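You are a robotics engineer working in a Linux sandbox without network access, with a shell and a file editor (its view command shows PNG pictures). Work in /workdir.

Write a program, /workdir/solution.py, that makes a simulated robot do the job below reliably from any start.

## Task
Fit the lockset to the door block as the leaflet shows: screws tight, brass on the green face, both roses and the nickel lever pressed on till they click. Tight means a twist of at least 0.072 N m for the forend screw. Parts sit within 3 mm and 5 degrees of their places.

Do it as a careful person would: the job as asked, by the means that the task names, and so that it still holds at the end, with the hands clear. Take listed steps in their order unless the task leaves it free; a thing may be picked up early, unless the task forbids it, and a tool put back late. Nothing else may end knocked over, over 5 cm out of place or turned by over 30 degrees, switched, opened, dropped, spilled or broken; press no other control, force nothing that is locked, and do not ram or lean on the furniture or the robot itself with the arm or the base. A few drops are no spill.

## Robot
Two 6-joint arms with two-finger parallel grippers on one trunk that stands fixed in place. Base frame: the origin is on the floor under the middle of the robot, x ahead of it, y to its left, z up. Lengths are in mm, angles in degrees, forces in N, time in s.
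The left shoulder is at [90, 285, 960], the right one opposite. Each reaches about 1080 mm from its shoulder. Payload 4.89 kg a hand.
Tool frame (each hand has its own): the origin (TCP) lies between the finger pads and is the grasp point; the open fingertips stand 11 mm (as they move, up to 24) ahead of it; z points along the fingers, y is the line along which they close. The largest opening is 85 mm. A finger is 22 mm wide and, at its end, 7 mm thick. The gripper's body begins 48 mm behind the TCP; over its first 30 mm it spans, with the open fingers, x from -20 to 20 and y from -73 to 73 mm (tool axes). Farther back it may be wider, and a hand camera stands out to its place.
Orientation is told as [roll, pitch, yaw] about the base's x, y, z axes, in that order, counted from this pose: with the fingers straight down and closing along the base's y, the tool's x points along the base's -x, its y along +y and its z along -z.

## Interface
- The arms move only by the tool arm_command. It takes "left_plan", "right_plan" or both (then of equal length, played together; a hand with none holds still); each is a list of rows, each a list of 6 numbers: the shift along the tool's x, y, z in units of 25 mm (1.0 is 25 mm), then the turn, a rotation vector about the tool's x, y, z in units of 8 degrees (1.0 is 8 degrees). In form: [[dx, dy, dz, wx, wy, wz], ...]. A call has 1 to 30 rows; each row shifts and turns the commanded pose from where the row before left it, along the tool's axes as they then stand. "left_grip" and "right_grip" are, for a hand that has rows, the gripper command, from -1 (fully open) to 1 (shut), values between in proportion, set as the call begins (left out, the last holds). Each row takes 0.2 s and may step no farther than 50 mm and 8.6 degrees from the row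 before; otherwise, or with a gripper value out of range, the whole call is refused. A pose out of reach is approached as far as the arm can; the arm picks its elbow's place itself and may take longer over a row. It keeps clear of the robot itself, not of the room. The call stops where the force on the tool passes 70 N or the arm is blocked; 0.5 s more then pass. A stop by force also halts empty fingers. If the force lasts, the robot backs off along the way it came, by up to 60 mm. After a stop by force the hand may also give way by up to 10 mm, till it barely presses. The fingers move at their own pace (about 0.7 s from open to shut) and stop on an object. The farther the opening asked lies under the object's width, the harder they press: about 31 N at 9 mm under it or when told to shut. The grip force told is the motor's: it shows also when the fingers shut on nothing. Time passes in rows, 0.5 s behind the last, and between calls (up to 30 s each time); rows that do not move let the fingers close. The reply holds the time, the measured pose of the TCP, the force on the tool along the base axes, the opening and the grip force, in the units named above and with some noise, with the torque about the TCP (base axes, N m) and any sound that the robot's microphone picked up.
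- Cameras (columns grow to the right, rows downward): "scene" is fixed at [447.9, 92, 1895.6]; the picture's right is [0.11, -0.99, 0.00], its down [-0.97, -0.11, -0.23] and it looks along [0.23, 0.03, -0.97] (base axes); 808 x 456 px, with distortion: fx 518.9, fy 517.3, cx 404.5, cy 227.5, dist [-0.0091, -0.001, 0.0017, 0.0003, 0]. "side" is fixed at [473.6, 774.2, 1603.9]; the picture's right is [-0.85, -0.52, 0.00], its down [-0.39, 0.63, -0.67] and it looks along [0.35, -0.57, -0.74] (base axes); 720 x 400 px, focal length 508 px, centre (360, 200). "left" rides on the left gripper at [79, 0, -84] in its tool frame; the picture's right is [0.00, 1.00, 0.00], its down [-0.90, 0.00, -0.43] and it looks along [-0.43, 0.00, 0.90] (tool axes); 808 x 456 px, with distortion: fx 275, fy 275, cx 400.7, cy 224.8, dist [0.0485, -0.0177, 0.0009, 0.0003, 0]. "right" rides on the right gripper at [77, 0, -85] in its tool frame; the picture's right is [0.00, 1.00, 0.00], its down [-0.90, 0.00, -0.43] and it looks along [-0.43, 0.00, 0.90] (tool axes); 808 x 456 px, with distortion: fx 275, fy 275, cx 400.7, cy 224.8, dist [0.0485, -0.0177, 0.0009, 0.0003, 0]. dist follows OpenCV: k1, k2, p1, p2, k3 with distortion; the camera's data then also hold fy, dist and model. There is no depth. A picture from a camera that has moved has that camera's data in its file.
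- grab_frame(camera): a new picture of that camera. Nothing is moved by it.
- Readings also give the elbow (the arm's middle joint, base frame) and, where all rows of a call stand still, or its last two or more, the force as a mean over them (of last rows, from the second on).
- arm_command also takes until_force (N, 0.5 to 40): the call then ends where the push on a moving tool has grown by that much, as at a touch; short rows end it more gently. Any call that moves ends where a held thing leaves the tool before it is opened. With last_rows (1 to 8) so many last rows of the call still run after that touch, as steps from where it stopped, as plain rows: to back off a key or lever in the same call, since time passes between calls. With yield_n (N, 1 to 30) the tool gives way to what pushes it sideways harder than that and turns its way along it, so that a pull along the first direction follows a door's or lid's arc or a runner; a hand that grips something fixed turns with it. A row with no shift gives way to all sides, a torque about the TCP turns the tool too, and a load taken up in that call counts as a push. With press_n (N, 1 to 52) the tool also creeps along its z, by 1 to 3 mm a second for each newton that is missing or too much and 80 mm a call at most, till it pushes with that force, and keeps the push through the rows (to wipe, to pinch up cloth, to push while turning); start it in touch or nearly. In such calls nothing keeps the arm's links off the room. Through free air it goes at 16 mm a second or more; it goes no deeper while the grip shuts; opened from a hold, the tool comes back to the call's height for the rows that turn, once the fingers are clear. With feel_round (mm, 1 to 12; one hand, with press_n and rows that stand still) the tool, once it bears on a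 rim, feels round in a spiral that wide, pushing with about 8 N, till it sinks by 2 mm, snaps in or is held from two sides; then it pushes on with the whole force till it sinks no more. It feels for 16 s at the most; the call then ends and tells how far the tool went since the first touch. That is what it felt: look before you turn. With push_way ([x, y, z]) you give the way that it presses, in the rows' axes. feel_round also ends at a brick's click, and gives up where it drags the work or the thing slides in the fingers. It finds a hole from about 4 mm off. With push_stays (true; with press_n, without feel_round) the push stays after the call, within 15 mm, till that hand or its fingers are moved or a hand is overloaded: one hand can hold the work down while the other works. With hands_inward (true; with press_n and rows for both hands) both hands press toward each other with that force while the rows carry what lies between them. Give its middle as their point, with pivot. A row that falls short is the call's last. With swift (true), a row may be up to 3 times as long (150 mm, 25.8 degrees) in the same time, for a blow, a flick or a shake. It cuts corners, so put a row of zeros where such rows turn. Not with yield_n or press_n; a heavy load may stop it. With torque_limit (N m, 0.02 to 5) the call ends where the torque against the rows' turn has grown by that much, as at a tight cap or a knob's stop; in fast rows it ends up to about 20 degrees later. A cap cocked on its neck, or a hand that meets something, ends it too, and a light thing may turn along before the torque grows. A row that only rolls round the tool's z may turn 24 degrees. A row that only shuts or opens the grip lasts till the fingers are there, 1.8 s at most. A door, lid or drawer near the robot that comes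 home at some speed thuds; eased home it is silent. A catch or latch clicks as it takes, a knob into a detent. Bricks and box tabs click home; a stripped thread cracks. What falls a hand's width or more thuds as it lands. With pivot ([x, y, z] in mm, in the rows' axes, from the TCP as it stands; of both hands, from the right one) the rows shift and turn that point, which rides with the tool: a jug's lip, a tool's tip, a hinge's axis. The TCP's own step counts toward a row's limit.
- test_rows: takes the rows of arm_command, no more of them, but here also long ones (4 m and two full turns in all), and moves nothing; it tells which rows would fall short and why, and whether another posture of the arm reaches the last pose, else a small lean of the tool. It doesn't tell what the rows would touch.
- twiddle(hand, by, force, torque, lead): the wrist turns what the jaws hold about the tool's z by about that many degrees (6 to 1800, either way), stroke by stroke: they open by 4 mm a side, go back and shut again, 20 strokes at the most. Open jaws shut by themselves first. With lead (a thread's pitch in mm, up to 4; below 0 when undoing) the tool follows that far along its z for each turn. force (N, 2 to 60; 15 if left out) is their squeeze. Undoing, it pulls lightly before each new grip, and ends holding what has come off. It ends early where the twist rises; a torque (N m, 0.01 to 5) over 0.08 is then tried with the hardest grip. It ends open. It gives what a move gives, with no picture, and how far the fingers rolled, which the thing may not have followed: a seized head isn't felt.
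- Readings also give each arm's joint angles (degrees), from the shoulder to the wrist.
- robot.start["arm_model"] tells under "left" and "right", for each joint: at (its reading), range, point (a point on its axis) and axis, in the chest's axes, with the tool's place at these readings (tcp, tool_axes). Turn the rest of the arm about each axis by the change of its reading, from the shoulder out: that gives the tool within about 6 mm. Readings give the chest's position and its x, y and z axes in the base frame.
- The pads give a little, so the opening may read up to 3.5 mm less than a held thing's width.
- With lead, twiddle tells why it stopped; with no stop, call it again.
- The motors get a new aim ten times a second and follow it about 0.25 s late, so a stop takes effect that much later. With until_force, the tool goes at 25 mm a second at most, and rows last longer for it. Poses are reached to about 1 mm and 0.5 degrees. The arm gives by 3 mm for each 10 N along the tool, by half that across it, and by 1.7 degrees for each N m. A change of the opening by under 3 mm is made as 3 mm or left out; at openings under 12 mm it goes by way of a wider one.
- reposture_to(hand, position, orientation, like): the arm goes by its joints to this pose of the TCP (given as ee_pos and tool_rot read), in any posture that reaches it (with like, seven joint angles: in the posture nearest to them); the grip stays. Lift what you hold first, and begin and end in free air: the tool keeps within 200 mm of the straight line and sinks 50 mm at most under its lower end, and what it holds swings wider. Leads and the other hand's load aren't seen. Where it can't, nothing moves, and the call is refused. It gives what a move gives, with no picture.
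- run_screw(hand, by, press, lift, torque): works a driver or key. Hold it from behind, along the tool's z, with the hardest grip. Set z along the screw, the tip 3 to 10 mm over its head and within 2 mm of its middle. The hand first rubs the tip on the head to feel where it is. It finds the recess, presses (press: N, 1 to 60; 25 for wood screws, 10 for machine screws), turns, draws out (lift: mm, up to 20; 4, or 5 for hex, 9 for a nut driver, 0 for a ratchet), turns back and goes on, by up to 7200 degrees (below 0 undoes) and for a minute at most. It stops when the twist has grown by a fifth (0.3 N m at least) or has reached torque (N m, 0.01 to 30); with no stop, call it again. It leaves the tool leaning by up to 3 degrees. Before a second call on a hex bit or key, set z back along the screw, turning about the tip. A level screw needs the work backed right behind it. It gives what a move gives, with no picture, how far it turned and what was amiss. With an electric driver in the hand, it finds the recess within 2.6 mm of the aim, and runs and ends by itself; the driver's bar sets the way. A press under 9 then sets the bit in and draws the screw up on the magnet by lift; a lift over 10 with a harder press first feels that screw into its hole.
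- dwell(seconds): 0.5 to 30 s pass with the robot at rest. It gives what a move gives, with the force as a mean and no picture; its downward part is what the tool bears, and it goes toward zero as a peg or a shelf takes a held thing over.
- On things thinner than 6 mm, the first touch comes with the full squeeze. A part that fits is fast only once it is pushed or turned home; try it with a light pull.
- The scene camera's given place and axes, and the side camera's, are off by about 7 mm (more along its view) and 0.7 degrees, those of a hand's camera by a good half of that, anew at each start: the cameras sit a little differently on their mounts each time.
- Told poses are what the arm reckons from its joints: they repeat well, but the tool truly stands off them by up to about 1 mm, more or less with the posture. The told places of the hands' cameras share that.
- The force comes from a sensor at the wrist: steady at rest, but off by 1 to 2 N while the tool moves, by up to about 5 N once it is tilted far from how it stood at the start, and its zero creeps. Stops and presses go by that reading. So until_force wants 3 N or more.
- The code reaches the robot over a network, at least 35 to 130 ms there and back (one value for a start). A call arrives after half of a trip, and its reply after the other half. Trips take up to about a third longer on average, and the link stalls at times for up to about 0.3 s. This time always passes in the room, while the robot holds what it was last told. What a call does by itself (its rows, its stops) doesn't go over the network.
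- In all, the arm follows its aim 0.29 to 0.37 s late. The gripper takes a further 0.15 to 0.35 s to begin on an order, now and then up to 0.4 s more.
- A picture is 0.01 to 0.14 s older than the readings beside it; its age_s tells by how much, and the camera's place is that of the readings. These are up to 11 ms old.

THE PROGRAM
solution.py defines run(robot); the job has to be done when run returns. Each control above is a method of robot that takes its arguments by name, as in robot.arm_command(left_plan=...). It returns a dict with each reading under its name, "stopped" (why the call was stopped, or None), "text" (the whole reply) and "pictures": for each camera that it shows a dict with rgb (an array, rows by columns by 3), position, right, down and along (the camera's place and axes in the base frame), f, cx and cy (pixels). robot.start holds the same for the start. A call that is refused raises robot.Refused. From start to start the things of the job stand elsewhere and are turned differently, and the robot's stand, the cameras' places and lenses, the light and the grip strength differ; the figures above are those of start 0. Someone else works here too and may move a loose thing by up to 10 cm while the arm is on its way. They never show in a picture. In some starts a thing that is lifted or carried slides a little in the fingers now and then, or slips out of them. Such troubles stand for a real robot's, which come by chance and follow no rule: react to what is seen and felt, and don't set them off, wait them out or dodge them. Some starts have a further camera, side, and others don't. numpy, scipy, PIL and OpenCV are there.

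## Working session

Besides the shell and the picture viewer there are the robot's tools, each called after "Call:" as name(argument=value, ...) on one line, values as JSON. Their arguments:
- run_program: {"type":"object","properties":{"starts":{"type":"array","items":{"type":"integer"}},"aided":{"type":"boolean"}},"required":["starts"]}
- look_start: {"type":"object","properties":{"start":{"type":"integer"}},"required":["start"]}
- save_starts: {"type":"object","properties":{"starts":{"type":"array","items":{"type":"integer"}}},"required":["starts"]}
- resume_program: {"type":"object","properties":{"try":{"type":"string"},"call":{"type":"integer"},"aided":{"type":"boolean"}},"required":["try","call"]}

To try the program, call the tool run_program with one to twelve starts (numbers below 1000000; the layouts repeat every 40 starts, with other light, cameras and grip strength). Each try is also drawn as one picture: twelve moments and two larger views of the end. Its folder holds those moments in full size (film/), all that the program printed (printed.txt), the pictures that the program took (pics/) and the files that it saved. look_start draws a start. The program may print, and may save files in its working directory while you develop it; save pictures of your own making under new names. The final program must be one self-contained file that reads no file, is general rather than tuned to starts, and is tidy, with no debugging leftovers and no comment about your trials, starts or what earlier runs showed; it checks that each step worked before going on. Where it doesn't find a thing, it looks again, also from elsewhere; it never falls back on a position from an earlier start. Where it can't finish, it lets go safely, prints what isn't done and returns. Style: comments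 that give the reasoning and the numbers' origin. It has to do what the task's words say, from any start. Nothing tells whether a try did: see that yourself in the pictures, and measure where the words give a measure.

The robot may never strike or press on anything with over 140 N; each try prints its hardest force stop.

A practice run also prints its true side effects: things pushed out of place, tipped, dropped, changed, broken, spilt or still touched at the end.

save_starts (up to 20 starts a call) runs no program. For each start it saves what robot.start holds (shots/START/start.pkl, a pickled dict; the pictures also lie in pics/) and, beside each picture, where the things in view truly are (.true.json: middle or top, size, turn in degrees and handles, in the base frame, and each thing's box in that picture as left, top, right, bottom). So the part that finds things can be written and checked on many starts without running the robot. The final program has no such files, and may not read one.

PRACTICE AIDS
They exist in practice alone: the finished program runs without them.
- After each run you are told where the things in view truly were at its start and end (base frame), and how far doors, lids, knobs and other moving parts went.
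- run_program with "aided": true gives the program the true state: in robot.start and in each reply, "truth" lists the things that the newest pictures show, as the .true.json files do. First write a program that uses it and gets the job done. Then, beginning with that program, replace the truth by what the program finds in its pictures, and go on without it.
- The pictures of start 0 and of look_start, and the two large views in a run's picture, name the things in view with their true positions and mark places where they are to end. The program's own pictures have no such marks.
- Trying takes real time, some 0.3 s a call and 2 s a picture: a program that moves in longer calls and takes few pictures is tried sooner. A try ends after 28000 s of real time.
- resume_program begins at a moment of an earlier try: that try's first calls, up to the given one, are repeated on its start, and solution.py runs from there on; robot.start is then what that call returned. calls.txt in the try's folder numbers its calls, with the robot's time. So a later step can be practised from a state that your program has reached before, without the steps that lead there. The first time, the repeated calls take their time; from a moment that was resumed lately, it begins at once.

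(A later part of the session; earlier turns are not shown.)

```bash
cd /workdir; cat src/p5_plan.py
```

```text
# ---------------------------------------------------------------------------
# Choosing hands and grasps.  A pose's "ease" is the smaller of the degrees left
# to a joint's end and a like figure for the gap to the nearest obstacle.
# ---------------------------------------------------------------------------

EASY = 22.0       # more ease than this is no better
NO_WAY = -99.0
BACK = 40.0       # how far behind a grasp the straight approach begins
AHEAD = 10.0      # how far before its stroke a part is brought to the door
OVER_TABLE = box((-130, 300), (-560, 560), (-DOOR_HEIGHT, 170))   # in the door's axes
PARKED = {hand: frame((430, side * 520, 1090), -Z, -X) for hand, side in zip(HANDS, (1, -1))}


def yawed(degrees):
    return Rotation.from_rotvec(np.outer(degrees, Z), degrees=True)


def gaps(shape, poses, solids):
    """How far a shape keeps from these solids at each of these poses."""
    balls = shape.balls[::1 + len(shape.balls) // 60]
    return (Solids(solids).distance(carry(poses, balls[:, :3])) - balls[:, 3]).min(-1)


class Cell(Arms):
    """The arms among the things on the table."""

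    def __init__(self, robot):
        super().__init__(robot)
        self.parts, self.furniture = make_parts(), make_furniture()
        self.door = None
        self.backing = None       # the hand that is pressing on something, and must stay
        self.unknown = 275.0      # how high the things stand that have not been found yet
        self.trails = {hand: self.joints(hand)[None] for hand in HANDS}   # the postures that each arm has come through
        self.rng = np.random.default_rng(1)

    def call(self, control, **arguments):
        """Any call may show that a hand has lost what it held: its fingers have then closed further."""
        reply = super().call(control, **arguments)
        told = "left the tool" in str(reply["stopped"])
        for hand in HANDS:
            part = self.held(hand)
            if part and self.opening(hand) < max(told * (part.grasp.width - 4), 1.5):
                part.lose(self.where(part))
                raise Trouble(f"the {part.name} has slipped out of the {hand} hand")
        return reply

    def held(self, hand):
        return next((part for part in self.parts + self.furniture if part.hand == hand), None)

    def busy(self, hand):
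        return hand == self.backing or self.held(hand) is not None

    def where(self, part):
        return self.tool(part.hand) @ inv(part.grasp.pose) if part.hand else part.pose

    def things(self, but=None):
        """The solids of the door and of all that is known to be on the table or in a hand."""
        solids = [] if but is DOOR else DOOR.at(self.door @ shift(0, 0, -1))  # the forend lies sunk in it
        for part in self.parts + self.furniture:
            if part is not but and self.where(part) is not None and not (but is DOOR and part.fitted):
                solids += part.shape.at(self.where(part))
        return solids

    def solids(self, but=None, nor=None):
        """Everything that stands still.  What is not fast to the door counts 1.5 mm larger all round."""
        solids = list(FIXED)
        if self.unknown:
            solids.append(box((450, 1600), (-1200, 1200), (TABLE, TABLE + self.unknown)))
        if self.door is not None:
            solids += DOOR.at(self.door) + [s.at(self.door) for s in WALL]
        for part in self.parts + self.furniture:
            if part is not nor and part.pose is not None:
                solids += [s.grown(0 if part.fitted else 1.5) for s in part.shape.at(part.pose) if part is not but]
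                solids += DRIVERS.at(part.pose) * (part.shape is TOOL_BLOCK)
        return solids

    def riding(self, hand, opening=None):
        """The balls of a hand and of what it holds, in the tool's axes."""
        balls, part = hand_balls(self.opening(hand) if opening is None else opening), self.held(hand)
        if part:
            own = part.shape.balls
            balls = np.r_[balls, np.c_[carry(inv(part.grasp.pose), own[:, :3]), own[:, 3]]]
        return balls

    def bulk(self, hand):
        """The balls of a whole arm as it stands, in the base frame."""
        centres, radii = arm_balls(hand, self.joints(hand), self.riding(hand))
        return np.c_[centres[0], radii]

    def move(self, hand, tool, opening=None, yielding=False):
        """Take a hand to a pose by a free way; the other one yields if it can and must."""
        goal, other = joints_for(hand, tool), OTHER[hand]
        if leeway(goal) < -2:
            raise NoWay(f"a pose is out of the {hand} arm's reach")
        balls = self.riding(hand)
        if opening is not None:
            balls = np.r_[balls, hand_balls(opening)[:FINGER_BALLS + 12]]
        while True:
            space = Space(hand, balls, self.solids(), self.bulk(other))
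            # A part is carried low, and well inside the table's edge, wherever there is such a way.
            limits = [OVER_TABLE.at(self.door), None] if self.held(hand) else [None]
            paths = (space.route(self.joints(hand), goal, self.trails[hand], self.rng, over)
                     for over in limits if space.clearance(goal)[0] > -7)
            path = next((path for path in paths if path is not None), None)
            if path is not None:
                break
            if yielding or self.busy(other) or self.parked(other):
                raise NoWay(f"there is no free way for the {hand} hand")
            self.move(other, PARKED[other], yielding=True)
        self.trails[hand] = np.r_[self.trails[hand][-12:], path[1:]]
        stopped = self.follow(hand, path, opening)
        if stopped:
            kind = NoWay if stopped == "out of reach" else Trouble
            raise kind(f"the {hand} hand was stopped on its way: {stopped}")

    def parked(self, hand):
        return apart(self.tool(hand), PARKED[hand])[0] < 30

    def park(self, hand):
        """Take a hand out of the way, if it is free to go."""
        if not self.parked(hand) and not self.busy(hand):
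            self.move(hand, PARKED[hand])

    def ease(self, hand, ways, opening, solids, other=None):
        """The ease of each of many ways; a way is a row of tool poses that are passed in turn."""
        joints = joints_for(hand, ways)
        ease = np.minimum(leeway(joints).min(1), EASY)
        ease[np.nan_to_num(np.abs(np.diff(joints, axis=1))).max((1, 2), initial=0) > 40] = NO_WAY
        space = Space(hand, hand_balls(opening), solids, other) if ease.max() > 0 else None
        for k in range(ways.shape[1]):
            left = np.flatnonzero(ease > 0)
            if len(left):
                gap = space.clearance(joints[left, k], grasping=True)
                ease[left] = np.minimum(ease[left], 6 + 2 * gap)
        return np.where(ease > 0, ease, NO_WAY)

    def pick_ease(self, hand, grasp, poses, solids):
        """The ease of taking a part in this grasp from each of these poses."""
        tools = poses @ grasp.pose
        ways = np.stack([tools @ shift(0, 0, -BACK), tools @ shift(0, 0, -BACK / 2), tools,
                         shift(0, 0, grasp.lift) @ tools], 1)
        return self.ease(hand, ways, grasp.opening, solids)

    def homes(self, part):
        """The poses at which a part is equally at home; a screw may go in turned any way, as a rose may."""
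        return self.door @ part.home @ (ROSE if part.shape is SCREW else part.shape).twins

    def fit_ease(self, hand, part, grasp, solids):
        """The ease of putting a held part home, for each of its twin poses there."""
        homes = self.homes(part)
        tools = [homes @ shift(0, 0, out) @ grasp.pose for out in np.linspace(part.stroke + AHEAD, part.short + 3, 3)]
        ways = np.stack(tools + [tools[-1] @ shift(0, 0, -BACK)], 1)
        return self.ease(hand, ways, grasp.opening, solids)

    def meeting(self, part, hands, grasps, solids):
        """The best pose at which a part may pass from a giver to a taker, with its ease.

        It is sought low over the table and well inside its edge, in case the part should fall.
        """
        places = np.random.default_rng(1).uniform((-150, -450, -120), (150, 450, 170), (4000, 3))
        poses = self.door @ poses_at(places, Rotation.random(len(places), random_state=1)) @ shift(-part.shape.middle)
        risk = 0.03 * (places[:, 2] + 120) + 0.06 * np.maximum(-70 - places[:, 0], 0)
        ways = [np.stack([poses @ g.pose, poses @ g.pose @ shift(0, 0, -BACK)], 1) for g in grasps]
        ease = np.minimum(np.min([leeway(joints_for(hand, way)).min(1) for hand, way in zip(hands, ways)], 0), EASY)
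        best = [k for k in np.argsort(risk - ease)[:100] if ease[k] > 0]
        if not best:
            return NO_WAY, None
        ease = np.min([self.ease(hand, way[best], g.opening, solids) for hand, way, g in zip(hands, ways, grasps)], 0)
        ease[gaps(part.shape, poses[best], solids) < 30] = NO_WAY
        for k, its_ease in sorted(zip(best, ease), key=lambda pair: risk[pair[0]] - pair[1])[:8]:
            bulks = [arm_balls(hand, joints_for(hand, way[k]), hand_balls(g.opening))
                     for hand, way, g in zip(hands, ways, grasps)]
            links = len(LINK_RADII)
            between = min((cdist(a[0][0, :links], b[0][back]) - a[1][:links, None] - b[1]).min()
                          for a, b in (bulks, bulks[::-1]) for back in (0, 1))
            if its_ease > 0 and between > 8:
                return its_ease - risk[k] / 2, poses[k]
        return NO_WAY, None

    @staticmethod
    @functools.cache
    def agree(a, b):
        """Whether two hands can hold a part in these grasps at once, and come and go."""
        for me, it in ((a, b), (b, a)):
            still, moving = hand_balls(it.width), hand_balls(me.opening)
            for back in (0, BACK / 2, BACK):
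                between = cdist(carry(me.pose @ shift(0, 0, -back), moving[:, :3]), carry(it.pose, still[:, :3]))
                if (between - moving[:, 3:] - still[:, 3]).min() < 3:
                    return False
        return True

    def picks(self, part, grasps, pose, solids):
        """For each hand and grasp that can take a part lying at pose: the ease, and the best twin of that pose."""
        on_its_head = part.shape is SCREW and pose[2, 2] < -0.9   # it is then alike from all round, as a rose is
        picks, poses = {}, pose @ (ROSE if on_its_head else part.shape).twins
        for hand, grasp in itertools.product(HANDS, grasps):
            ease = self.pick_ease(hand, grasp, poses, solids)
            if ease.max() > 0:
                picks[hand, grasp] = ease.max(), poses[ease.argmax()]
        return picks

    def chain(self, part, pose=None):
        """The best row of (hand, grasp, pose) steps that ends in a grasp fit to put the part home.

        The first step takes it from where it lies, or would lie at pose, or else tells how
        it is held; each further one is a handover.  Returns the chain's worth, and the chain.
        """
        solids, grasps = self.solids(but=part), list(part.grasps)
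        if part.hand and pose is None:
            first = {(part.hand, part.grasp): (EASY, self.where(part))}
            grasps.append(part.grasp)
        else:
            first = self.picks(part, grasps, part.pose if pose is None else pose, solids)
        last = {(hand, grasp): self.fit_ease(hand, part, grasp, solids).max()
                for hand in part.fitters for grasp in grasps if grasp.fits}
        last = {step: ease for step, ease in last.items() if ease > 0}

        # Each handover is a chance to drop the part, and costs about half of all the ease there is.
        chains = [((a,), min(first[a][0], last[a])) for a in first if a in last]
        if max([ease for _, ease in chains], default=0) < EASY / 2 and part.shape is not SCREW:
            for a, c in itertools.product(first, last):
                ease = min(first[a][0], last[c])
                if c[1] is part.grasp:
                    continue
                if a[0] != c[0]:
                    chains += [((a, c), ease)] * self.agree(a[1], c[1])
                else:
                    chains += [((a, (OTHER[a[0]], b), c), ease) for b in part.grasps
                               if self.agree(a[1], b) and self.agree(b, c[1])]

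        def worth(steps, ease):
            return ease - 10 * (len(steps) - 1) - sum(grasp.cost for _, grasp in steps)

        best, met = (-math.inf, None), {}
        for steps, ease in sorted(chains, key=lambda chain: -worth(*chain)):
            if worth(steps, ease) <= best[0] + 2 or (len(met) > 25 and best[1]) or len(met) > 150:
                break
            poses = [first[steps[0]][1]]
            for a, b in zip(steps, steps[1:]):
                if ease > 0 and (a, b) not in met:
                    met[a, b] = self.meeting(part, (a[0], b[0]), (a[1], b[1]), solids)
                if ease > 0:
                    ease = min(ease, met[a, b][0])
                    poses.append(met[a, b][1])
            if ease > 0 and worth(steps, ease) > best[0]:
                best = worth(steps, ease), [(*step, pose) for step, pose in zip(steps, poses)]
        return best

    def places(self, part):
        """Free poses on the table at which a held part can be laid down, the easiest and nearest first."""
        count, solids = 1500, self.solids(but=part)
        spots = self.rng.uniform((-130, -420, -DOOR_HEIGHT), (150, 420, -DOOR_HEIGHT), (count, 3))
        poses = (self.door @ poses_at(spots, yawed(self.rng.uniform(0, 360, count)))
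                 @ self.rng.choice(part.rests, count) @ self.rng.choice(part.shape.twins, count))
        room = gaps(part.shape, poses, self.things(but=part))
        poses, room = poses[room > 30], room[room > 30]
        # It may hang askew, so that the fingers meet the table first; it is then let go a little above it.
        for above in (6, 12, 20):
            ease = self.pick_ease(part.hand, part.grasp, shift(0, 0, above) @ poses, solids)
            if ease.max() > 0:
                break
        far = np.linalg.norm((poses - self.where(part))[:, :2, 3], axis=1)
        return [poses[k] for k in np.argsort(far / 40 - ease - np.minimum(room, 100) / 10) if ease[k] > 0]

    def presses(self, part, hand):
        """The easiest way for a hand to press a fitted part toward the door with its fingertips.

        Returns the ease, the tool's pose as it touches, and the fingers' opening.
        """
        if part.shape is ROSE:
            height, opening, rolls = ROSE_HEIGHT, 22, np.arange(0, 360, 15)   # on both sides of the hole
        elif part.shape is LOCK:
            height, opening, rolls = 0, 0, (0, 180)                           # between the bolts
        else:
            height, opening = 27 if part.shape is CYLINDER else 55.4, 0       # on the knob, or across the handle
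            rolls = 0, 20, 40, 140, 160, 180, 200, 220, 320, 340
        grasps = [pinch((0, 0, height), turn(Z, roll)[:3, 1], -Z, tilt, 0, opening)
                  for roll in rolls for tilt in (-70, -58, -45, -30, -15, 0, 15, 30, 45, 58, 70)]
        touches = self.door @ part.home @ np.array([grasp.pose for grasp in grasps])
        ways = np.stack([shift(part.pose[:3, 2] * out) @ touches for out in (2, 20, 38)], 1)
        other = self.bulk(OTHER[hand]) if self.busy(OTHER[hand]) else None
        ease = self.ease(hand, ways, opening, self.solids(but=part), other)
        best = (ease - [2 * grasp.cost for grasp in grasps]).argmax()
        return ease[best], touches[best], opening

    def shove(self, part, goals, cost):
        """The best way to slide a thing over the table to one of these poses: hand, tool pose and goal."""
        solids, things = self.solids(but=part), self.things(but=part)
        # It need not keep farther from the others than it is now.
        least = min(gaps(part.shape, part.pose[None], things)[0] - 1.5, 6)
        free = [k for k in np.argsort(cost)[:600]
                if gaps(part.shape, line(part.pose, goals[k], 5), things).min() > least]
        free = free[:15] + free[15::1 + len(free) // 50]
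        best, tracks = (-math.inf, None), np.array([line(part.pose, goals[k], 8) for k in free])
        for hand, grasp, twin in itertools.product(HANDS, part.grasps, part.shape.twins) if free else ():
            ease = self.pick_ease(hand, grasp, (part.pose @ twin)[None], solids)[0]
            if ease > 0:
                ease = np.minimum(ease, np.minimum(self.pick_ease(hand, grasp, goals[free] @ twin, solids),
                                                   self.ease(hand, tracks @ twin @ grasp.pose, grasp.width, solids)))
                worth = np.where(ease > 0, np.minimum(ease, 14) - grasp.cost - cost[free], -np.inf)
                if worth.max() > best[0]:
                    best = worth.max(), (hand, grasp, twin, goals[free[worth.argmax()]])
        if best[1] is None:
            raise NoWay(f"the {part.name} cannot be slid")
        return best[1]

    def room_for(self, part, block):
        """Poses to which a block could be slid so that a hand gets at a part, and how far off each is."""
        picks = self.picks(part, part.grasps + part.nips, part.pose, self.solids(but=part, nor=block))
        own = Solids(block.shape.solids + DRIVERS.solids * (block.shape is TOOL_BLOCK))
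        goals, cost = self.near(block.pose, 120, 800)
        free = np.zeros(len(goals), bool)
        for hand, grasp in sorted(picks, key=lambda pick: pick[1].cost - min(picks[pick][0], 14))[:30]:
            tools = picks[hand, grasp][1] @ grasp.pose @ np.array([np.eye(4), shift(0, 0, -BACK)])
            centres, radii = arm_balls(hand, joints_for(hand, tools), hand_balls(grasp.opening))
            free |= (own.distance(carry(inv(goals), np.concatenate(centres))) > np.tile(radii, 2) + 6).all(1)
        return goals[free], cost[free]

    def sweep(self, part):
        """The solids that a part passes through on its way home."""
        return [s for out in np.arange(0, part.stroke + AHEAD + 8, 8)
                for s in part.shape.at(self.door @ part.home @ shift(0, 0, out))]

    def near(self, pose, most, count):
        """Many poses on the table round this one, and how far off each is: a degree counts as a millimetre."""
        steps = yawed(self.rng.uniform(0, 360, count)).apply(np.outer(self.rng.uniform(0, most, count), X))
        yaws = self.rng.uniform(-20, 20, count) * self.rng.uniform(0, 1, count)
        poses = shift(pose[:3, 3]) @ poses_at(steps, yawed(yaws)) @ shift(-pose[:3, 3]) @ pose
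        return poses, np.linalg.norm(steps, axis=1) + np.abs(yaws)
```

```bash
cd /workdir; cat src/p4_motion.py src/dev.py
```

```text
# ---------------------------------------------------------------------------
# Moving without touching anything.
# ---------------------------------------------------------------------------

# The trunk and the beam that bears the arms, and the table as an endless slab.
FIXED = [bar((0, 0, 0), (0, 0, 1050), 400), box((-150, 180), (-500, 500), (700, 900)),
         box((250, 3000), (-3000, 3000), (0, TABLE))]
JOINT_COST = np.array([1.6, 1.6, 1.2, 0.8, 0.8, 0.5])  # about how far a degree moves things


def arm_balls(hand, joints, tool_balls):
    """Centres (for each row of joints) and radii of the balls of an arm and its hand."""
    points, tool = forward(hand, joints)
    return (np.concatenate([LINK_WEIGHTS @ points, carry(tool, tool_balls[:, :3])], 1),
            np.r_[LINK_RADII + 8, tool_balls[:, 3]])


class Space:
    """What one arm, with these balls riding on its tool, has to keep clear of."""

    def __init__(self, hand, tool_balls, solids, other=None):
        self.hand, self.tool_balls, self.solids, self.other = hand, tool_balls, Solids(solids), other

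    def clearance(self, joints, grasping=False):
        """The narrowest gap for each row of joint angles; negative where it touches.

        In a grasp the fingers are placed far more exactly than the rest, so their gaps
        then count several times over, and those of the links less than half.
        """
        centres, radii = arm_balls(self.hand, joints, self.tool_balls)
        first = 7  # the upper arm stays far from everything but the other arm
        gaps = self.solids.distance(centres[:, first:]) - radii[first:]
        riding = len(LINK_RADII)
        if grasping:
            links, fingers, _ = np.split(gaps, [riding - first, riding - first + FINGER_BALLS], axis=1)
            links[links > 0] *= 0.4
            fingers *= 10
        gap = gaps.min(1)
        own = np.linalg.norm(centres[:, riding:, None] - centres[:, None, 2:LONG_LINKS:2], axis=-1)
        gap = np.minimum(gap, (own - radii[riding:, None] - radii[2:LONG_LINKS:2]).min((1, 2)) + 10)
        if self.other is not None:
            between = cdist(centres.reshape(-1, 3), self.other[:, :3]) - self.other[:, 3]
            gap = np.minimum(gap, (between.min(1).reshape(len(centres), -1) - radii).min(1))
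        return gap

    def route(self, start, goal, known, rng, over=None):
        """Joint angles to pass through from start to goal, or None.

        The shortest way through a cloud of postures, the known ones among them, is sought,
        and its legs are only tested when they come up.  The berth narrows toward the two
        ends as far as these themselves are hemmed in.  If over is a box, the tool stays
        in it, or as near to it as at the ends.
        """
        ends = np.array([start, goal])
        end_gap, end_tool = self.clearance(ends), forward(self.hand, ends)[1]
        over = over and Solids([over])

        def free(joints, berth):
            places = forward(self.hand, joints)[1][:, :3, 3]
            away = cdist(places, end_tool[:, :3, 3])
            clear = self.clearance(joints) >= np.minimum(berth, (end_gap - 1.5 + berth / 120 * away).min(1))
            return clear & (not over or over.distance(places) < max(0, *over.distance(end_tool[:, :3, 3]) + 10))

        def leg_free(a, b, berth):
            count = math.ceil(np.abs((b - a) * JOINT_COST).max() * 9 / berth) + 2
            return free(np.linspace(a, b, count), berth).all()

        if leg_free(start, goal, 18):
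            return ends
        lifted = joints_for(self.hand, np.array([
            shift(-inward, 0, up) @ tool @ shift(0, 0, -back) for tool in end_tool
            for up, back, inward in ((0, 50, 0), (0, 110, 0), (60, 0, 0), (60, 50, 20), (130, 0, 30),
                                     (130, 60, 60), (220, 40, 120), (60, 120, 100))]))
        # The rounds without a random spread find the way back out of a narrow place, which a crowd would hide.
        for spread, berth in ((12, 18), (30, 18), (0, 10), (16, 10), (24, 10), (0, 5)):
            nodes = np.r_[known, lifted]
            if spread:
                between = start + rng.uniform(-0.1, 1.1, (150, 6)) * (goal - start) + rng.normal(0, spread, (150, 6))
                by_the_ends = np.repeat(ends, 30, 0) + rng.normal(0, spread / 2, (60, 6))
                nodes = np.r_[nodes, between - [0, 10, 0, 0, 0, 0], by_the_ends]
            nodes = nodes[leeway(nodes) > 0]
            nodes = np.r_[ends, nodes[free(nodes, berth)]]
            cost = cdist(nodes * JOINT_COST, nodes * JOINT_COST) + 3
            tested = set()
            for _ in range(400):
                length, before = dijkstra(cost, indices=0, return_predecessors=True)
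                if not np.isfinite(length[1]):
                    break
                path = [1]
                while path[0]:
                    path.insert(0, before[path[0]])
                for a, b in zip(path, path[1:]):
                    if (a, b) not in tested and not leg_free(nodes[a], nodes[b], berth):
                        cost[a, b] = cost[b, a] = 0
                        break
                    tested.add((a, b))
                else:
                    return nodes[path]
        return None


class Arms:
    """The robot's controls, in poses."""

    def __init__(self, robot):
        self.robot, self.now = robot, robot.start
        self.snaps = 0    # how many fits have been heard to snap, less those that have popped apart

    def call(self, control, **arguments):
        try:
            reply = getattr(self.robot, control)(**arguments)
        except self.robot.Refused as refusal:
            raise Trouble(f"the robot refused {control}: {refusal}") from refusal
        self.now = {**self.now, **reply}
        heard = str(reply.get("heard"))
        self.snaps += ("snap" in heard or "click" in heard) - ("pop" in heard)
        return reply

    def tool(self, hand):
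        pose = shift(self.now[hand + "_ee_pos"])
        pose[:3, :3] = Rotation.from_euler("xyz", self.now[hand + "_tool_rot"], degrees=True).as_matrix() @ TOOL_DOWN
        return pose

    def joints(self, hand):
        return np.delete(np.array(self.now[hand + "_joint angles"], float), 2)

    def opening(self, hand):
        return self.now[hand + "_opening"]

    def play(self, hand, poses, opening=None, still=1, start=None, **options):
        """Send the tool through these poses, one row each.  Returns why it stopped, or None.

        Rows count from the commanded pose: start tells that pose where a load holds the tool off it.
        """
        poses = [self.tool(hand) if start is None else start, *poses]
        rows = [(step_of(inv(a) @ b) / [25, 25, 25, 8, 8, 8]).tolist() for a, b in zip(poses, poses[1:])]
        rows += [[0.0] * 6] * still
        if opening is not None:
            options[hand + "_grip"] = float(np.clip(1 - 2 * opening / 85, -1, 1))
        for first in range(0, len(rows), 30):
            reply = self.call("arm_command", **{hand + "_plan": rows[first:first + 30]}, **options)
            if reply["stopped"] or "out of reach" in reply["text"]:
                return reply["stopped"] or "out of reach"
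        return None

    def grip(self, hand, opening):
        self.play(hand, [], opening)
        return self.opening(hand)

    def straight(self, hand, pose, step=20.0, **options):
        distance, angle = apart(self.tool(hand), pose)
        count = max(1, math.ceil(distance / step), math.ceil(angle / 6))
        return self.play(hand, line(self.tool(hand), pose, count), **options)

    def settle(self, hand, pose, point=None, **options):
        """Go to a pose as exactly as can be.  Returns why the hand stopped, or None.

        The tool stands on a grid of about 1.1 mm and half a degree.  So a small error is
        only corrected in part, lest it hop to and fro; and what is left, square to the
        z axis of the pose point (in the tool's axes), is taken out there by a slight turn.
        """
        stopped = self.straight(hand, pose, 5.0, still=2, **options)
        for _ in range(3):
            if not stopped and apart(self.tool(hand), pose)[0] > 0.8:
                stopped = self.play(hand, line(self.tool(hand), pose, 5)[2:3], still=2, **options)
        for _ in range(2 * (point is not None)):
            error = carry(inv(self.tool(hand) @ point), (pose @ point)[:3, 3])[:2]
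            if not stopped and np.linalg.norm(error) > 0.25:
                swing = np.cross(point[:3, 3], point[:3, :2].T) * math.pi / 180
                degrees = swing.T @ np.linalg.solve(swing @ swing.T + 0.02 * np.eye(2), error)
                stopped = self.play(hand, [self.tool(hand) @ pose_of(np.r_[0 * Z, degrees])], still=2, **options)
        return stopped

    def press(self, hand, way, force, rows=8, **options):
        """Press along a way, given in the base frame."""
        push_way = (way @ self.tool(hand)[:3, :3]).tolist()
        return self.play(hand, [], still=rows, press_n=force, push_way=push_way, **options)

    def follow(self, hand, path, opening=None):
        """Go through these joint angles, in rows as long as the robot takes them.

        The arm follows late, and would cut the corners if it did not pause at each.
        """
        poses = []
        start = joints_for(hand, self.tool(hand))
        for a, b in zip([start, *path[1:-1]], path[1:]):
            count = max(1, math.ceil(np.abs(b - a).max() / 8))
            while True:
                leg = forward(hand, np.linspace(a, b, count + 1))[1]
                steps = np.array([apart(p, q) for p, q in zip(leg, leg[1:])])
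                excess = (steps / [45, 8]).max()
                if excess <= 1:
                    break
                count = math.ceil(count * excess)
            poses += [*leg[1:], leg[-1], leg[-1]]
        return self.play(hand, poses, opening, still=0)

# ---- DEV ----
import pickle,time,traceback
np.set_printoptions(precision=1,suppress=True,linewidth=250)
CEN={'brass lever':(45.5,0,-15.5),'nickel lever':(45.5,0,27.75),'thumbturn cylinder':(0,0,-9),'mortise lock':(0,0,-30.3),'forend screw':(0,0,-12),'brass rose':(0,0,5),'nickel rose':(0,0,5),'leaflet':(96,0,0),'tool block':(42,0,159),'slotted block':(0,0,22),'drilled block':(0,0,9)}
GRIP=[]; LOG=open('log.txt','w'); DEPTH=[0]; B=[None]
def log(*a): print(f"{B[0].calls:4d} {B[0].now['time']:6.0f}",' '*DEPTH[0]+' '.join(str(x) for x in a),file=LOG,flush=True)
def short(x):
    if isinstance(x,Part): return x.name
    if isinstance(x,np.ndarray) and x.shape==(4,4): return str(x[:3,3])
    if isinstance(x,Grasp): return f'G(w{x.width:.0f} z{x.pose[:3,2].round(2).tolist()} f{int(x.fits)})'
    if isinstance(x,Fit): return f'Fit({x.pose[:3,3]} {x.share:.2f} n{x.count})'
    if isinstance(x,(float,np.floating)): return f'{x:.1f}'
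    if isinstance(x,Picture): return f'pic{x.n}{x.hand[0]}'
    if isinstance(x,(list,tuple)): return '['+' '.join(short(y) for y in x[:4])+']'
    if isinstance(x,np.ndarray) and x.size>6: return 'arr'
    return str(x)
_fit=fit; FITS=[]
def fit(shape,pose,pictures,spread,others=(),axes=None):
    f=_fit(shape,pose,pictures,spread,others,axes); FITS.append((f,pose,shape,pictures,spread,list(others),axes)); del FITS[:-2]; return f
class Dev(Fitter):
    calls=0; npic=0
    def __init__(s,robot):
        B[0]=s; s.truths={}; s.shots=[]; s.cases=[]; super().__init__(robot)
    def call(s,control,**a):
        s.calls+=1
        try: r=super().call(control,**a)
        except Trouble as e:
            h=a.get('hand') or ('left' if 'left_plan' in a else 'right'); log('!! SLIP?',h,s.tool(h)[:3,3],'door',carry(inv(s.door),s.tool(h)[:3,3]),s.now.get('stopped'),s.now.get('heard'),[l[:40] for l in s.now['text'].split('\n') if 'row' in l],len(a.get(h+'_plan',[]))); raise
        finally:
            for t in s.now.get('truth',[]) if control=='grab_frame' else []:
                L=s.truths.setdefault(t['name'],[])
                if t['name']!='forend screw': L.clear()
                L[:]=[t]+[u for u in L if np.linalg.norm(np.subtract(t['centre'],u['centre']))>3]
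        if control!='grab_frame':
            keys=('time','left_','right_','chest','left j','right j','pictures','truth')
            ex=' | '.join(l for l in r['text'].split('\n') if not l.startswith(keys))
            ex=ex.replace('the force on the tool changed by as much as was asked; the commanded pose now lies on the row\'s line, as far along as the tool got','TOUCH')
            h=a.get('hand') or ('left' if 'left_plan' in a else 'right')
            GRIP.append(r[h+'_grip_force'])
            if ex.strip() or 'press_n' in a: log('*',h[0],s.tool(h)[:3,3],'F',r[h+'_contact_force'],'T',r[h+'_ft_torque'][2],'op',s.opening(h),ex[:330])
        return r
    def snap(s,h):
        p=super().snap(h); p.n=s.npic; s.npic+=1
        shot=dict(s.now['pictures'][h]); shot['rgb']=cv2.imencode('.png',shot['rgb'])[1]
        s.shots.append((h,shot,[(x.pose,x.size,x.corner) for x in p.robot_solids])); return p
    def err(s,part,pose):
        n='forend screw' if part.shape is SCREW else part.name; m='electric cross screwdriver' if n=='tool block' else n
        if pose is None or n not in CEN or not s.truths.get(m): return ''
        c=carry(pose,CEN[n]); return 'E'+str(min((c-t['centre'] for t in s.truths[m]),key=np.linalg.norm))
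    def state(s):
        return dict(door=s.door,mounts=s.mounts,lenses=s.lenses,glare=s.glare,unknown=s.unknown,parts=[(p.pose,p.fitted,p.fast,p.lost_at) for p in s.parts+s.furniture])
    def dump(s): pickle.dump(dict(shots=s.shots,cases=s.cases,state=s.state(),truths=s.truths),open('dump.pkl','wb'))
def wrap(name):
    f=getattr(Fitter,name)
    def g(s,*a,**k):
        part=next((x for x in a if isinstance(x,Part)),None); quiet=name in ('twist','remeasure','stayed','gauge','register','refit','push','ratchet','feel_head','chain','seek','grip')
        if name=='fit_part' and not any(s.held(h) for h in HANDS): pickle.dump(s.state(),open(f'state{s.calls}.pkl','wb'))
        if not quiet: log('>',name,*[short(x) for x in a])
        DEPTH[0]+=1
        try: r=f(s,*a,**k)
        except Trouble as e: log('!',name,e); raise
        finally: DEPTH[0]-=1
        if name in ('gauge','register','refit','inspect'):
            F,pose,shape,pics,spread,others,axes=FITS[-1] if FITS else (None,)*7
            if F is not None: s.cases.append(dict(kind=name,part=part.name,pose=pose,fit=F.pose,share=F.share,pics=[(p.n,p.pose) for p in pics],spread=spread,axes=axes,others=[(x.pose,x.size,x.corner) for x in others],shape=([(x.pose,x.size,x.corner) for x in shape.solids],[(x.pose,x.size,x.corner) for x in shape.marks])))
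            c=f'c{len(s.cases)-1}'
            if name=='refit': log('refit',part.name,c,short(a[1]),short(r),s.err(part,r.pose))
            elif name=='register': log('reg',c,short(a[0]),f'{F.share:.2f} n{F.count}',step_of(inv(axes)@r@axes))
            elif name=='gauge': log('gauge',c,short(a[1]),f'{F.share:.2f} n{F.count} step',step_of(inv(pose)@F.pose),'rel',step_of(inv(min(s.homes(part),key=lambda H:apart(H,F.pose)[1]))@F.pose),s.err(part,F.pose))
            else: log('inspect',c,short(r),f'{F.share:.2f} n{F.count}',s.err(part,part.pose),[t['centre'] for t in s.truths.get(part.name,[])])
        elif name=='seek': log('seek',part.name,len(a[1]),short(part.pose),s.err(part,part.pose))
        elif name=='remeasure': log('remeasure',short(a[1]),short(a[2]),short(r),'tilt',short(np.degrees(np.arccos(np.clip(r.pose[2,2],-1,1)))),s.err(part,r.pose))
        elif name=='ratchet':
            T=s.robot.grab_frame(camera=a[0]).get('truth',[]); s.calls+=1; log(name,*a[2:5],'=',r,'n',len(s.lows),'hops',s.hops,'lean %.1f door %.2f low %.2f..%.2f fxy %.1f'%(s.lean,DOORZ[0],min(s.lows,default=9),max(s.lows[-8:],default=9),max(s.fxy[-8:],default=0)),'g',max(GRIP[-6:]),[t['yaw'] for t in T if 'forend screw' in t['name'] and np.linalg.norm(np.subtract(t['centre'],a[1][4,:3,3]))<60])
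        elif name=='twist': log('twist',short(r),f'{FITS[-1][0].share:.2f} n{FITS[-1][0].count}',[t['centre'] for t in s.truths.get(part.name,[])])
        elif name=='feel_head': log(name,'%.2f'%r,'top %.2f'%(r+a[1][4,2,3]-fingertip(0)))
        elif name=='chain': log('chain',short(r[0]),''.join(x[0][0] for x in r[1] or []))
        elif quiet: log(name,*[short(x) for x in a],'=',short(r))
        return r
    setattr(Dev,name,g)
_settle=Fitter.settle
def settle(s,h,pose,point=None,**o):
    r=_settle(s,h,pose,point,**o); log('settle',step_of(inv(pose@(np.eye(4) if point is None else point))@s.tool(h)@(np.eye(4) if point is None else point)),r); return r
Dev.settle=settle
for n in 'survey seek remeasure stayed find refit register gauge inspect take put lay_down hand_over aim push insert press_on press_home ratchet feel_head tighten twist fasten slide clear_way make_room fit_part chain grip'.split(): wrap(n)
_fd=Fitter.feel_door; DOORZ=[None]
def feel_door(s,h,stroke):
    r=_fd(s,h,stroke); DOORZ[0]=r; s.lows=[]; s.hops=0; s.fz=[]; s.fxy=[]; s.lean=np.degrees(np.arccos(min(-stroke[0,2,2],1))); return r
Dev.feel_door=feel_door
_play=Fitter.play; HOV=[0]
def play(s,h,poses,*a,**k):
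    r=_play(s,h,poses,*a,**k); F=s.now[h+'_contact_force']
    if k.get('start') is not None or HOV[0]:
        kind='hop' if HOV[0] else 'ret' if 'until_force' in k else 'stroke'; s.hops+=HOV[0]; low=lowest(s.tool(h))-DOORZ[0]
        if kind=='stroke': s.lows.append(low); s.fxy.append(np.hypot(*F[:2]))
        log('grip c',kind,'low %.2f'%low,(s.tool(h)-poses[-1])[:2,3],F,s.now[h+'_ft_torque'][2],s.opening(h))
    return r
Dev.play=play
_hover=Fitter.hover
def hover(s,*a):
    HOV[0]=1
    try: _hover(s,*a)
    finally: HOV[0]=0
Dev.hover=hover
_cand=candidates
def candidates(shape,*a,**k):
    r=_cand(shape,*a,**k); log('cand',[f'{f.share:.2f}@{carry(f.pose,shape.middle)[:2].round()}' for f in r[:4]]); return r
STATE=None; CALL0=0
def run(robot):
    b=Dev(robot) if STATE is None else None; t=time.process_time()
    try:
        if STATE is not None:
            st=pickle.loads(STATE); robot.start.setdefault('pictures',{}); b=Dev(robot); b.calls+=CALL0
            for p,v in zip(b.parts+b.furniture,st.pop('parts')): p.pose,p.fitted,p.fast,p.lost_at=v
            st.pop('block_was',0); b.__dict__.update(st); b.survey=lambda:None; fp=b.fit_part; done=[p for p in b.parts if p.fitted and p.fast]
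            b.fit_part=lambda p: None if p in done else fp(p)
        left=b.work(); print('LEFT',left,'time',b.now['time'],'calls',b.calls,'pics',b.npic,'cpu',round(time.process_time()-t))
        if b.truths:
            b.call('grab_frame',camera='scene'); bad=[]
            for p in b.parts:
                e=b.err(p,b.door@p.home); v=np.array([float(x) for x in e[2:-1].split()]) if e else np.ones(3)*99
                if np.linalg.norm(v)>2.6: bad.append(p.name+e)
            import resource; print('OFF',bad,'grip',max(GRIP,default=0),'MB',resource.getrusage(0).ru_maxrss//1024)
    except Exception: print(traceback.format_exc())
    b.dump()
```

```bash
cd /workdir; cat src/p1_arm.py | sed -n 1,134p; ls runs/082_start120 | head -40; ls tmp | head -100; cat tmp/ed.py
```

```text
# ---------------------------------------------------------------------------
# The arms.  The lengths and ranges are those of robot.start["arm_model"]; the
# left arm is the mirror image of the right one.
# ---------------------------------------------------------------------------

ARM_BASE = np.array([60.0, -420.0, 960.0])
UPPER_ARM, FOREARM, WRIST_OUT, WRIST_ON, TOOL_LENGTH = 425.0, 392.0, 134.0, 100.0, 242.0
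# The shoulder's ranges are cut to the space before the robot, and the fifth
# joint's so that the wrist keeps to one posture, well off its singularities.
JOINT_RANGE = np.array([[-75, 100], [-60, 112], [10, 160], [-63, 270], [12, 164], [-172, 172]], float)
TOOL_AT_ZERO = np.array([[-1.0, 0, 0], [0, 0, 1], [0, 1, 0]])
MIRROR = np.diag([1.0, -1, 1, 1])
TOOL_DOWN = np.diag([-1.0, 1, -1])


def spin(axis, radians):
    """Rotation matrices about one of the base's axes, for an array of angles."""
    i, j = (axis + 1) % 3, (axis + 2) % 3
    out = np.zeros(np.shape(radians) + (3, 3))
    out[..., axis, axis] = 1
    out[..., i, i] = out[..., j, j] = np.cos(radians)
    out[..., j, i] = np.sin(radians)
    out[..., i, j] = -np.sin(radians)
    return out


def forward(hand, joints):
    """For rows of joint angles: the arm's seven corner points, and the tool's pose."""
    q = np.radians(np.atleast_2d(joints))
    axes = spin(2, q[:, 0])
    across = axes[:, :, 1]
    axes = axes @ spin(1, q[:, 1])
    elbow = ARM_BASE + UPPER_ARM * axes[:, :, 2]
    axes = axes @ spin(1, q[:, 2])
    wrist = elbow + FOREARM * axes[:, :, 2]
    axes = axes @ spin(1, -q[:, 3])
    last = wrist + WRIST_OUT * across + WRIST_ON * axes[:, :, 0]
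    axes = axes @ spin(0, -q[:, 4])
    tool = np.tile(np.eye(4), (len(q), 1, 1))
    tool[:, :3, 3] = last + TOOL_LENGTH * axes[:, :, 1]
    tool[:, :3, :3] = axes @ spin(1, q[:, 5]) @ TOOL_AT_ZERO
    points = np.stack([ARM_BASE + 138 * across, elbow + 138 * across, elbow + 7 * across,
                       wrist + 7 * across, wrist + WRIST_OUT * across, last, tool[:, :3, 3]], 1)
    if hand == "left":
        return points * [1, -1, 1], MIRROR @ tool @ MIRROR
    return points, tool


def joints_for(hand, tool):
    """The joint angles for one or many tool poses; NaN where the arm is too short."""
    if hand == "left":
        tool = MIRROR @ tool @ MIRROR
    last = tool[..., :3, 3] - TOOL_LENGTH * tool[..., :3, 2] - ARM_BASE
    with np.errstate(invalid="ignore"):
        radial = np.sqrt(last[..., 0] ** 2 + last[..., 1] ** 2 - WRIST_OUT ** 2)
        q1 = np.arctan2(last[..., 1], last[..., 0]) - np.arctan2(WRIST_OUT, radial)
        m = spin(2, -q1) @ tool[..., :3, :3] @ TOOL_AT_ZERO.T
        q5 = np.arccos(np.clip(m[..., 1, 1], -1, 1))
        pitch = np.arctan2(-m[..., 0, 1], -m[..., 2, 1])
        q6 = np.arctan2(-m[..., 1, 0], m[..., 1, 2])
        out, up = radial - WRIST_ON * np.cos(pitch), last[..., 2] + WRIST_ON * np.sin(pitch)
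        q3 = np.arccos((out ** 2 + up ** 2 - UPPER_ARM ** 2 - FOREARM ** 2) / (2 * UPPER_ARM * FOREARM))
        q2 = np.arctan2(out, up) - np.arctan2(FOREARM * np.sin(q3), UPPER_ARM + FOREARM * np.cos(q3))
    joints = np.degrees(np.stack([q1, q2, q3, q2 + q3 - pitch, q5, q6], -1))
    joints[..., 3] = (joints[..., 3] + 76) % 360 - 76
    return joints


def leeway(joints):
    """Degrees left to the nearest end of a joint's range; negative out of reach."""
    room = np.minimum(joints - JOINT_RANGE[:, 0], JOINT_RANGE[:, 1] - joints).min(-1)
    return np.nan_to_num(room, nan=-99.0)


def link_balls():
    """Balls along the links, as weights of the corner points, and their radii, which were measured in pictures."""
    weights, radii = [], []
    for a, b, first, last, count, radius in (
            (0, 1, 0.15, 1.0, 7, 56), (2, 1, 0.1, 1.25, 3, 62), (2, 3, 0.12, 0.9, 8, 58), (2, 3, 1.03, 1.03, 1, 58),
            (3, 4, 0.2, 0.7, 3, 44), (4, 5, -0.25, 0.75, 4, 44), (5, 6, -0.1, 0.2, 4, 41)):
        for share in np.linspace(first, last, count):
            weights.append(np.eye(7)[a] * (1 - share) + np.eye(7)[b] * share)
            radii.append(radius)
    return np.array(weights), np.array(radii, float)


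LINK_WEIGHTS, LINK_RADII = link_balls()
LONG_LINKS = 18  # so many of these balls make up the upper arm, the elbow and the forearm
FINGER_BALLS = 18  # so many of a hand's balls make up the two fingers' ends


def fingertip(opening):
    """How far the fingertips stand ahead of the TCP: they swing on links 57 mm long."""
    return 24.1 - 57 + math.sqrt(57 ** 2 - (opening / 2 - 6) ** 2)


def hand_balls(opening):
    """The gripper with its camera as balls (x, y, z, radius), in the tool's axes.

    Each radius includes the berth that this piece is to be given: next to none
    at the fingertips, more farther back, where an error of angle counts.
    """
    tip, half = fingertip(opening), opening / 2
    finger = [(x, half + 3.5, tip - 3.5, 3.5) for x in (-7.5, 0, 7.5)]
    finger += [(x, half + 6.5, tip - back, 7) for x in (-4.5, 4.5) for back in (12, 22, 32)]
    finger += [(x, half + out, tip - 45, 11) for x in (-5, 5) for out in (10, 22)]
    outer = 52 + 0.14 * opening
    finger += [(0, (half + 22 + outer) / 2, (tip - 113) / 2, 19), (0, outer - 4, -74, 22)]
    balls = [(x, side * y, z, r) for x, y, z, r in finger for side in (-1, 1)]
    balls += [(0, y, -68, 24) for y in (-22, 0, 22)] + [(0, y, -98, 38) for y in (-20, 20)]
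    balls += [(0, 0, -130, 47), (0, 0, -162, 48), (-40, 0, -104, 30), (55, 0, -108, 22), (88, 0, -98, 29)]
    return np.array(balls, float)


def hand_solids(opening):
    """What of the gripper can stand in a camera's line of sight."""
    tip, half = fingertip(opening), opening / 2
    solids = [box((-22, 22), (-66, 66), (-100, -46)), bar((0, 0, -260), (0, 0, -95), 80)]
    for side in (0, 180):
        solids += [s.at(turn(Z, side)) for s in (
            box((-11.5, 11.5), (half - 0.3, half + 8), (tip - 38, tip + 0.5)),
            box((-11.5, 11.5), (half + 6, half + 14), (tip - 38, tip - 5)),
            box((-16, 16), (half, half + 36), (-50, tip - 36)))]
    return solids


def arm_solids(hand, joints, tool, opening):
    """What of an arm can stand in a camera's line of sight."""
    points = forward(hand, joints)[0][0]
    links = [bar(points[a], points[b], diameter) for a, b, diameter in (
        (0, 1, 115), (1, 2, 125), (2, 3, 90), (3, 4, 95), (4, 5, 95))]
    return links + [s.at(tool) for s in hand_solids(opening)]
calls.txt
dump.pkl
film
film.png
log.txt
pics
printed.txt
solution.py
state1028.pkl
state1044.pkl
state1071.pkl
state1141.pkl
state1148.pkl
state377.pkl
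state45.pkl
state670.pkl
state692.pkl
state70.pkl
state718.pkl
state726.pkl
state767.pkl
state837.pkl
state894.pkl
state964.pkl
state980.pkl
b2.png
ba0.py
before.py
cal0.pkl
cal28.pkl
case.py
dr.py
ds.py
dz.py
e1.py
e10.py
e11.py
e12.py
e13.py
e13a.py
e13b.py
e13c.py
e14.py
e15.py
e16.py
e2.py
e20.py
e21.py
e3.py
e4.py
e5.py
e6.py
e7.py
e8.py
e9.py
ed.py
fa.py
fb.py
hops.py
hops2.py
keep.py
kin0.py
last.sh
layouts.pkl
lf.py
lf2.py
lib0.py
lint.py
m1.py
map.py
meas.py
mont.py
mr.py
nl.py
nw.py
o1
o1.txt
o2
o2.txt
ortho.py
pk.py
pk2.py
pk3.py
pk4.py
pk5.py
pl.py
pl2.py
pl_a.txt
pl_all.txt
pl_b.txt
q1.py
q2.py
q3.py
rt.py
rt2.py
s0.png
s1.png
sheet0.jpg
sheet1.jpg
sheet2.jpg
sheet3.jpg
sq.py
stats.py
strays.py
sv.py
t1.py
t10.py
t11.py
t12.py
t13.py
t2.py
t20.py
t3.py
t4.py
t5.py
t6.py
t7.py
t8.py
t9.py
v.py
z1.py
z2.py
z3.py
z4.py
import re,os
os.chdir('/workdir/src')
def sub(f,a,b,n=1):
    s=open(f).read(); assert s.count(a)>=1,(f,a); open(f,'w').write(s.replace(a,b) if n==0 else s.replace(a,b,n))
def body(f,name,new):
    s=open(f).read(); m=re.search(r'^    def '+name+r'\(.*?(?=^    def |^    @|^\S|\Z)',s,re.S|re.M); assert m,name
    tail=re.search(r'\n*\Z',m.group(0)).group(0)
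    open(f,'w').write(s[:m.start()]+(new.strip('\n')+tail if new else '')+s[m.end():])
P0,P1,P2,P3,P4,P5,P6,P7='p0_math.py p1_arm.py p2_parts.py p3_vision.py p4_motion.py p5_plan.py p6_eyes.py p7_job.py'.split()
```

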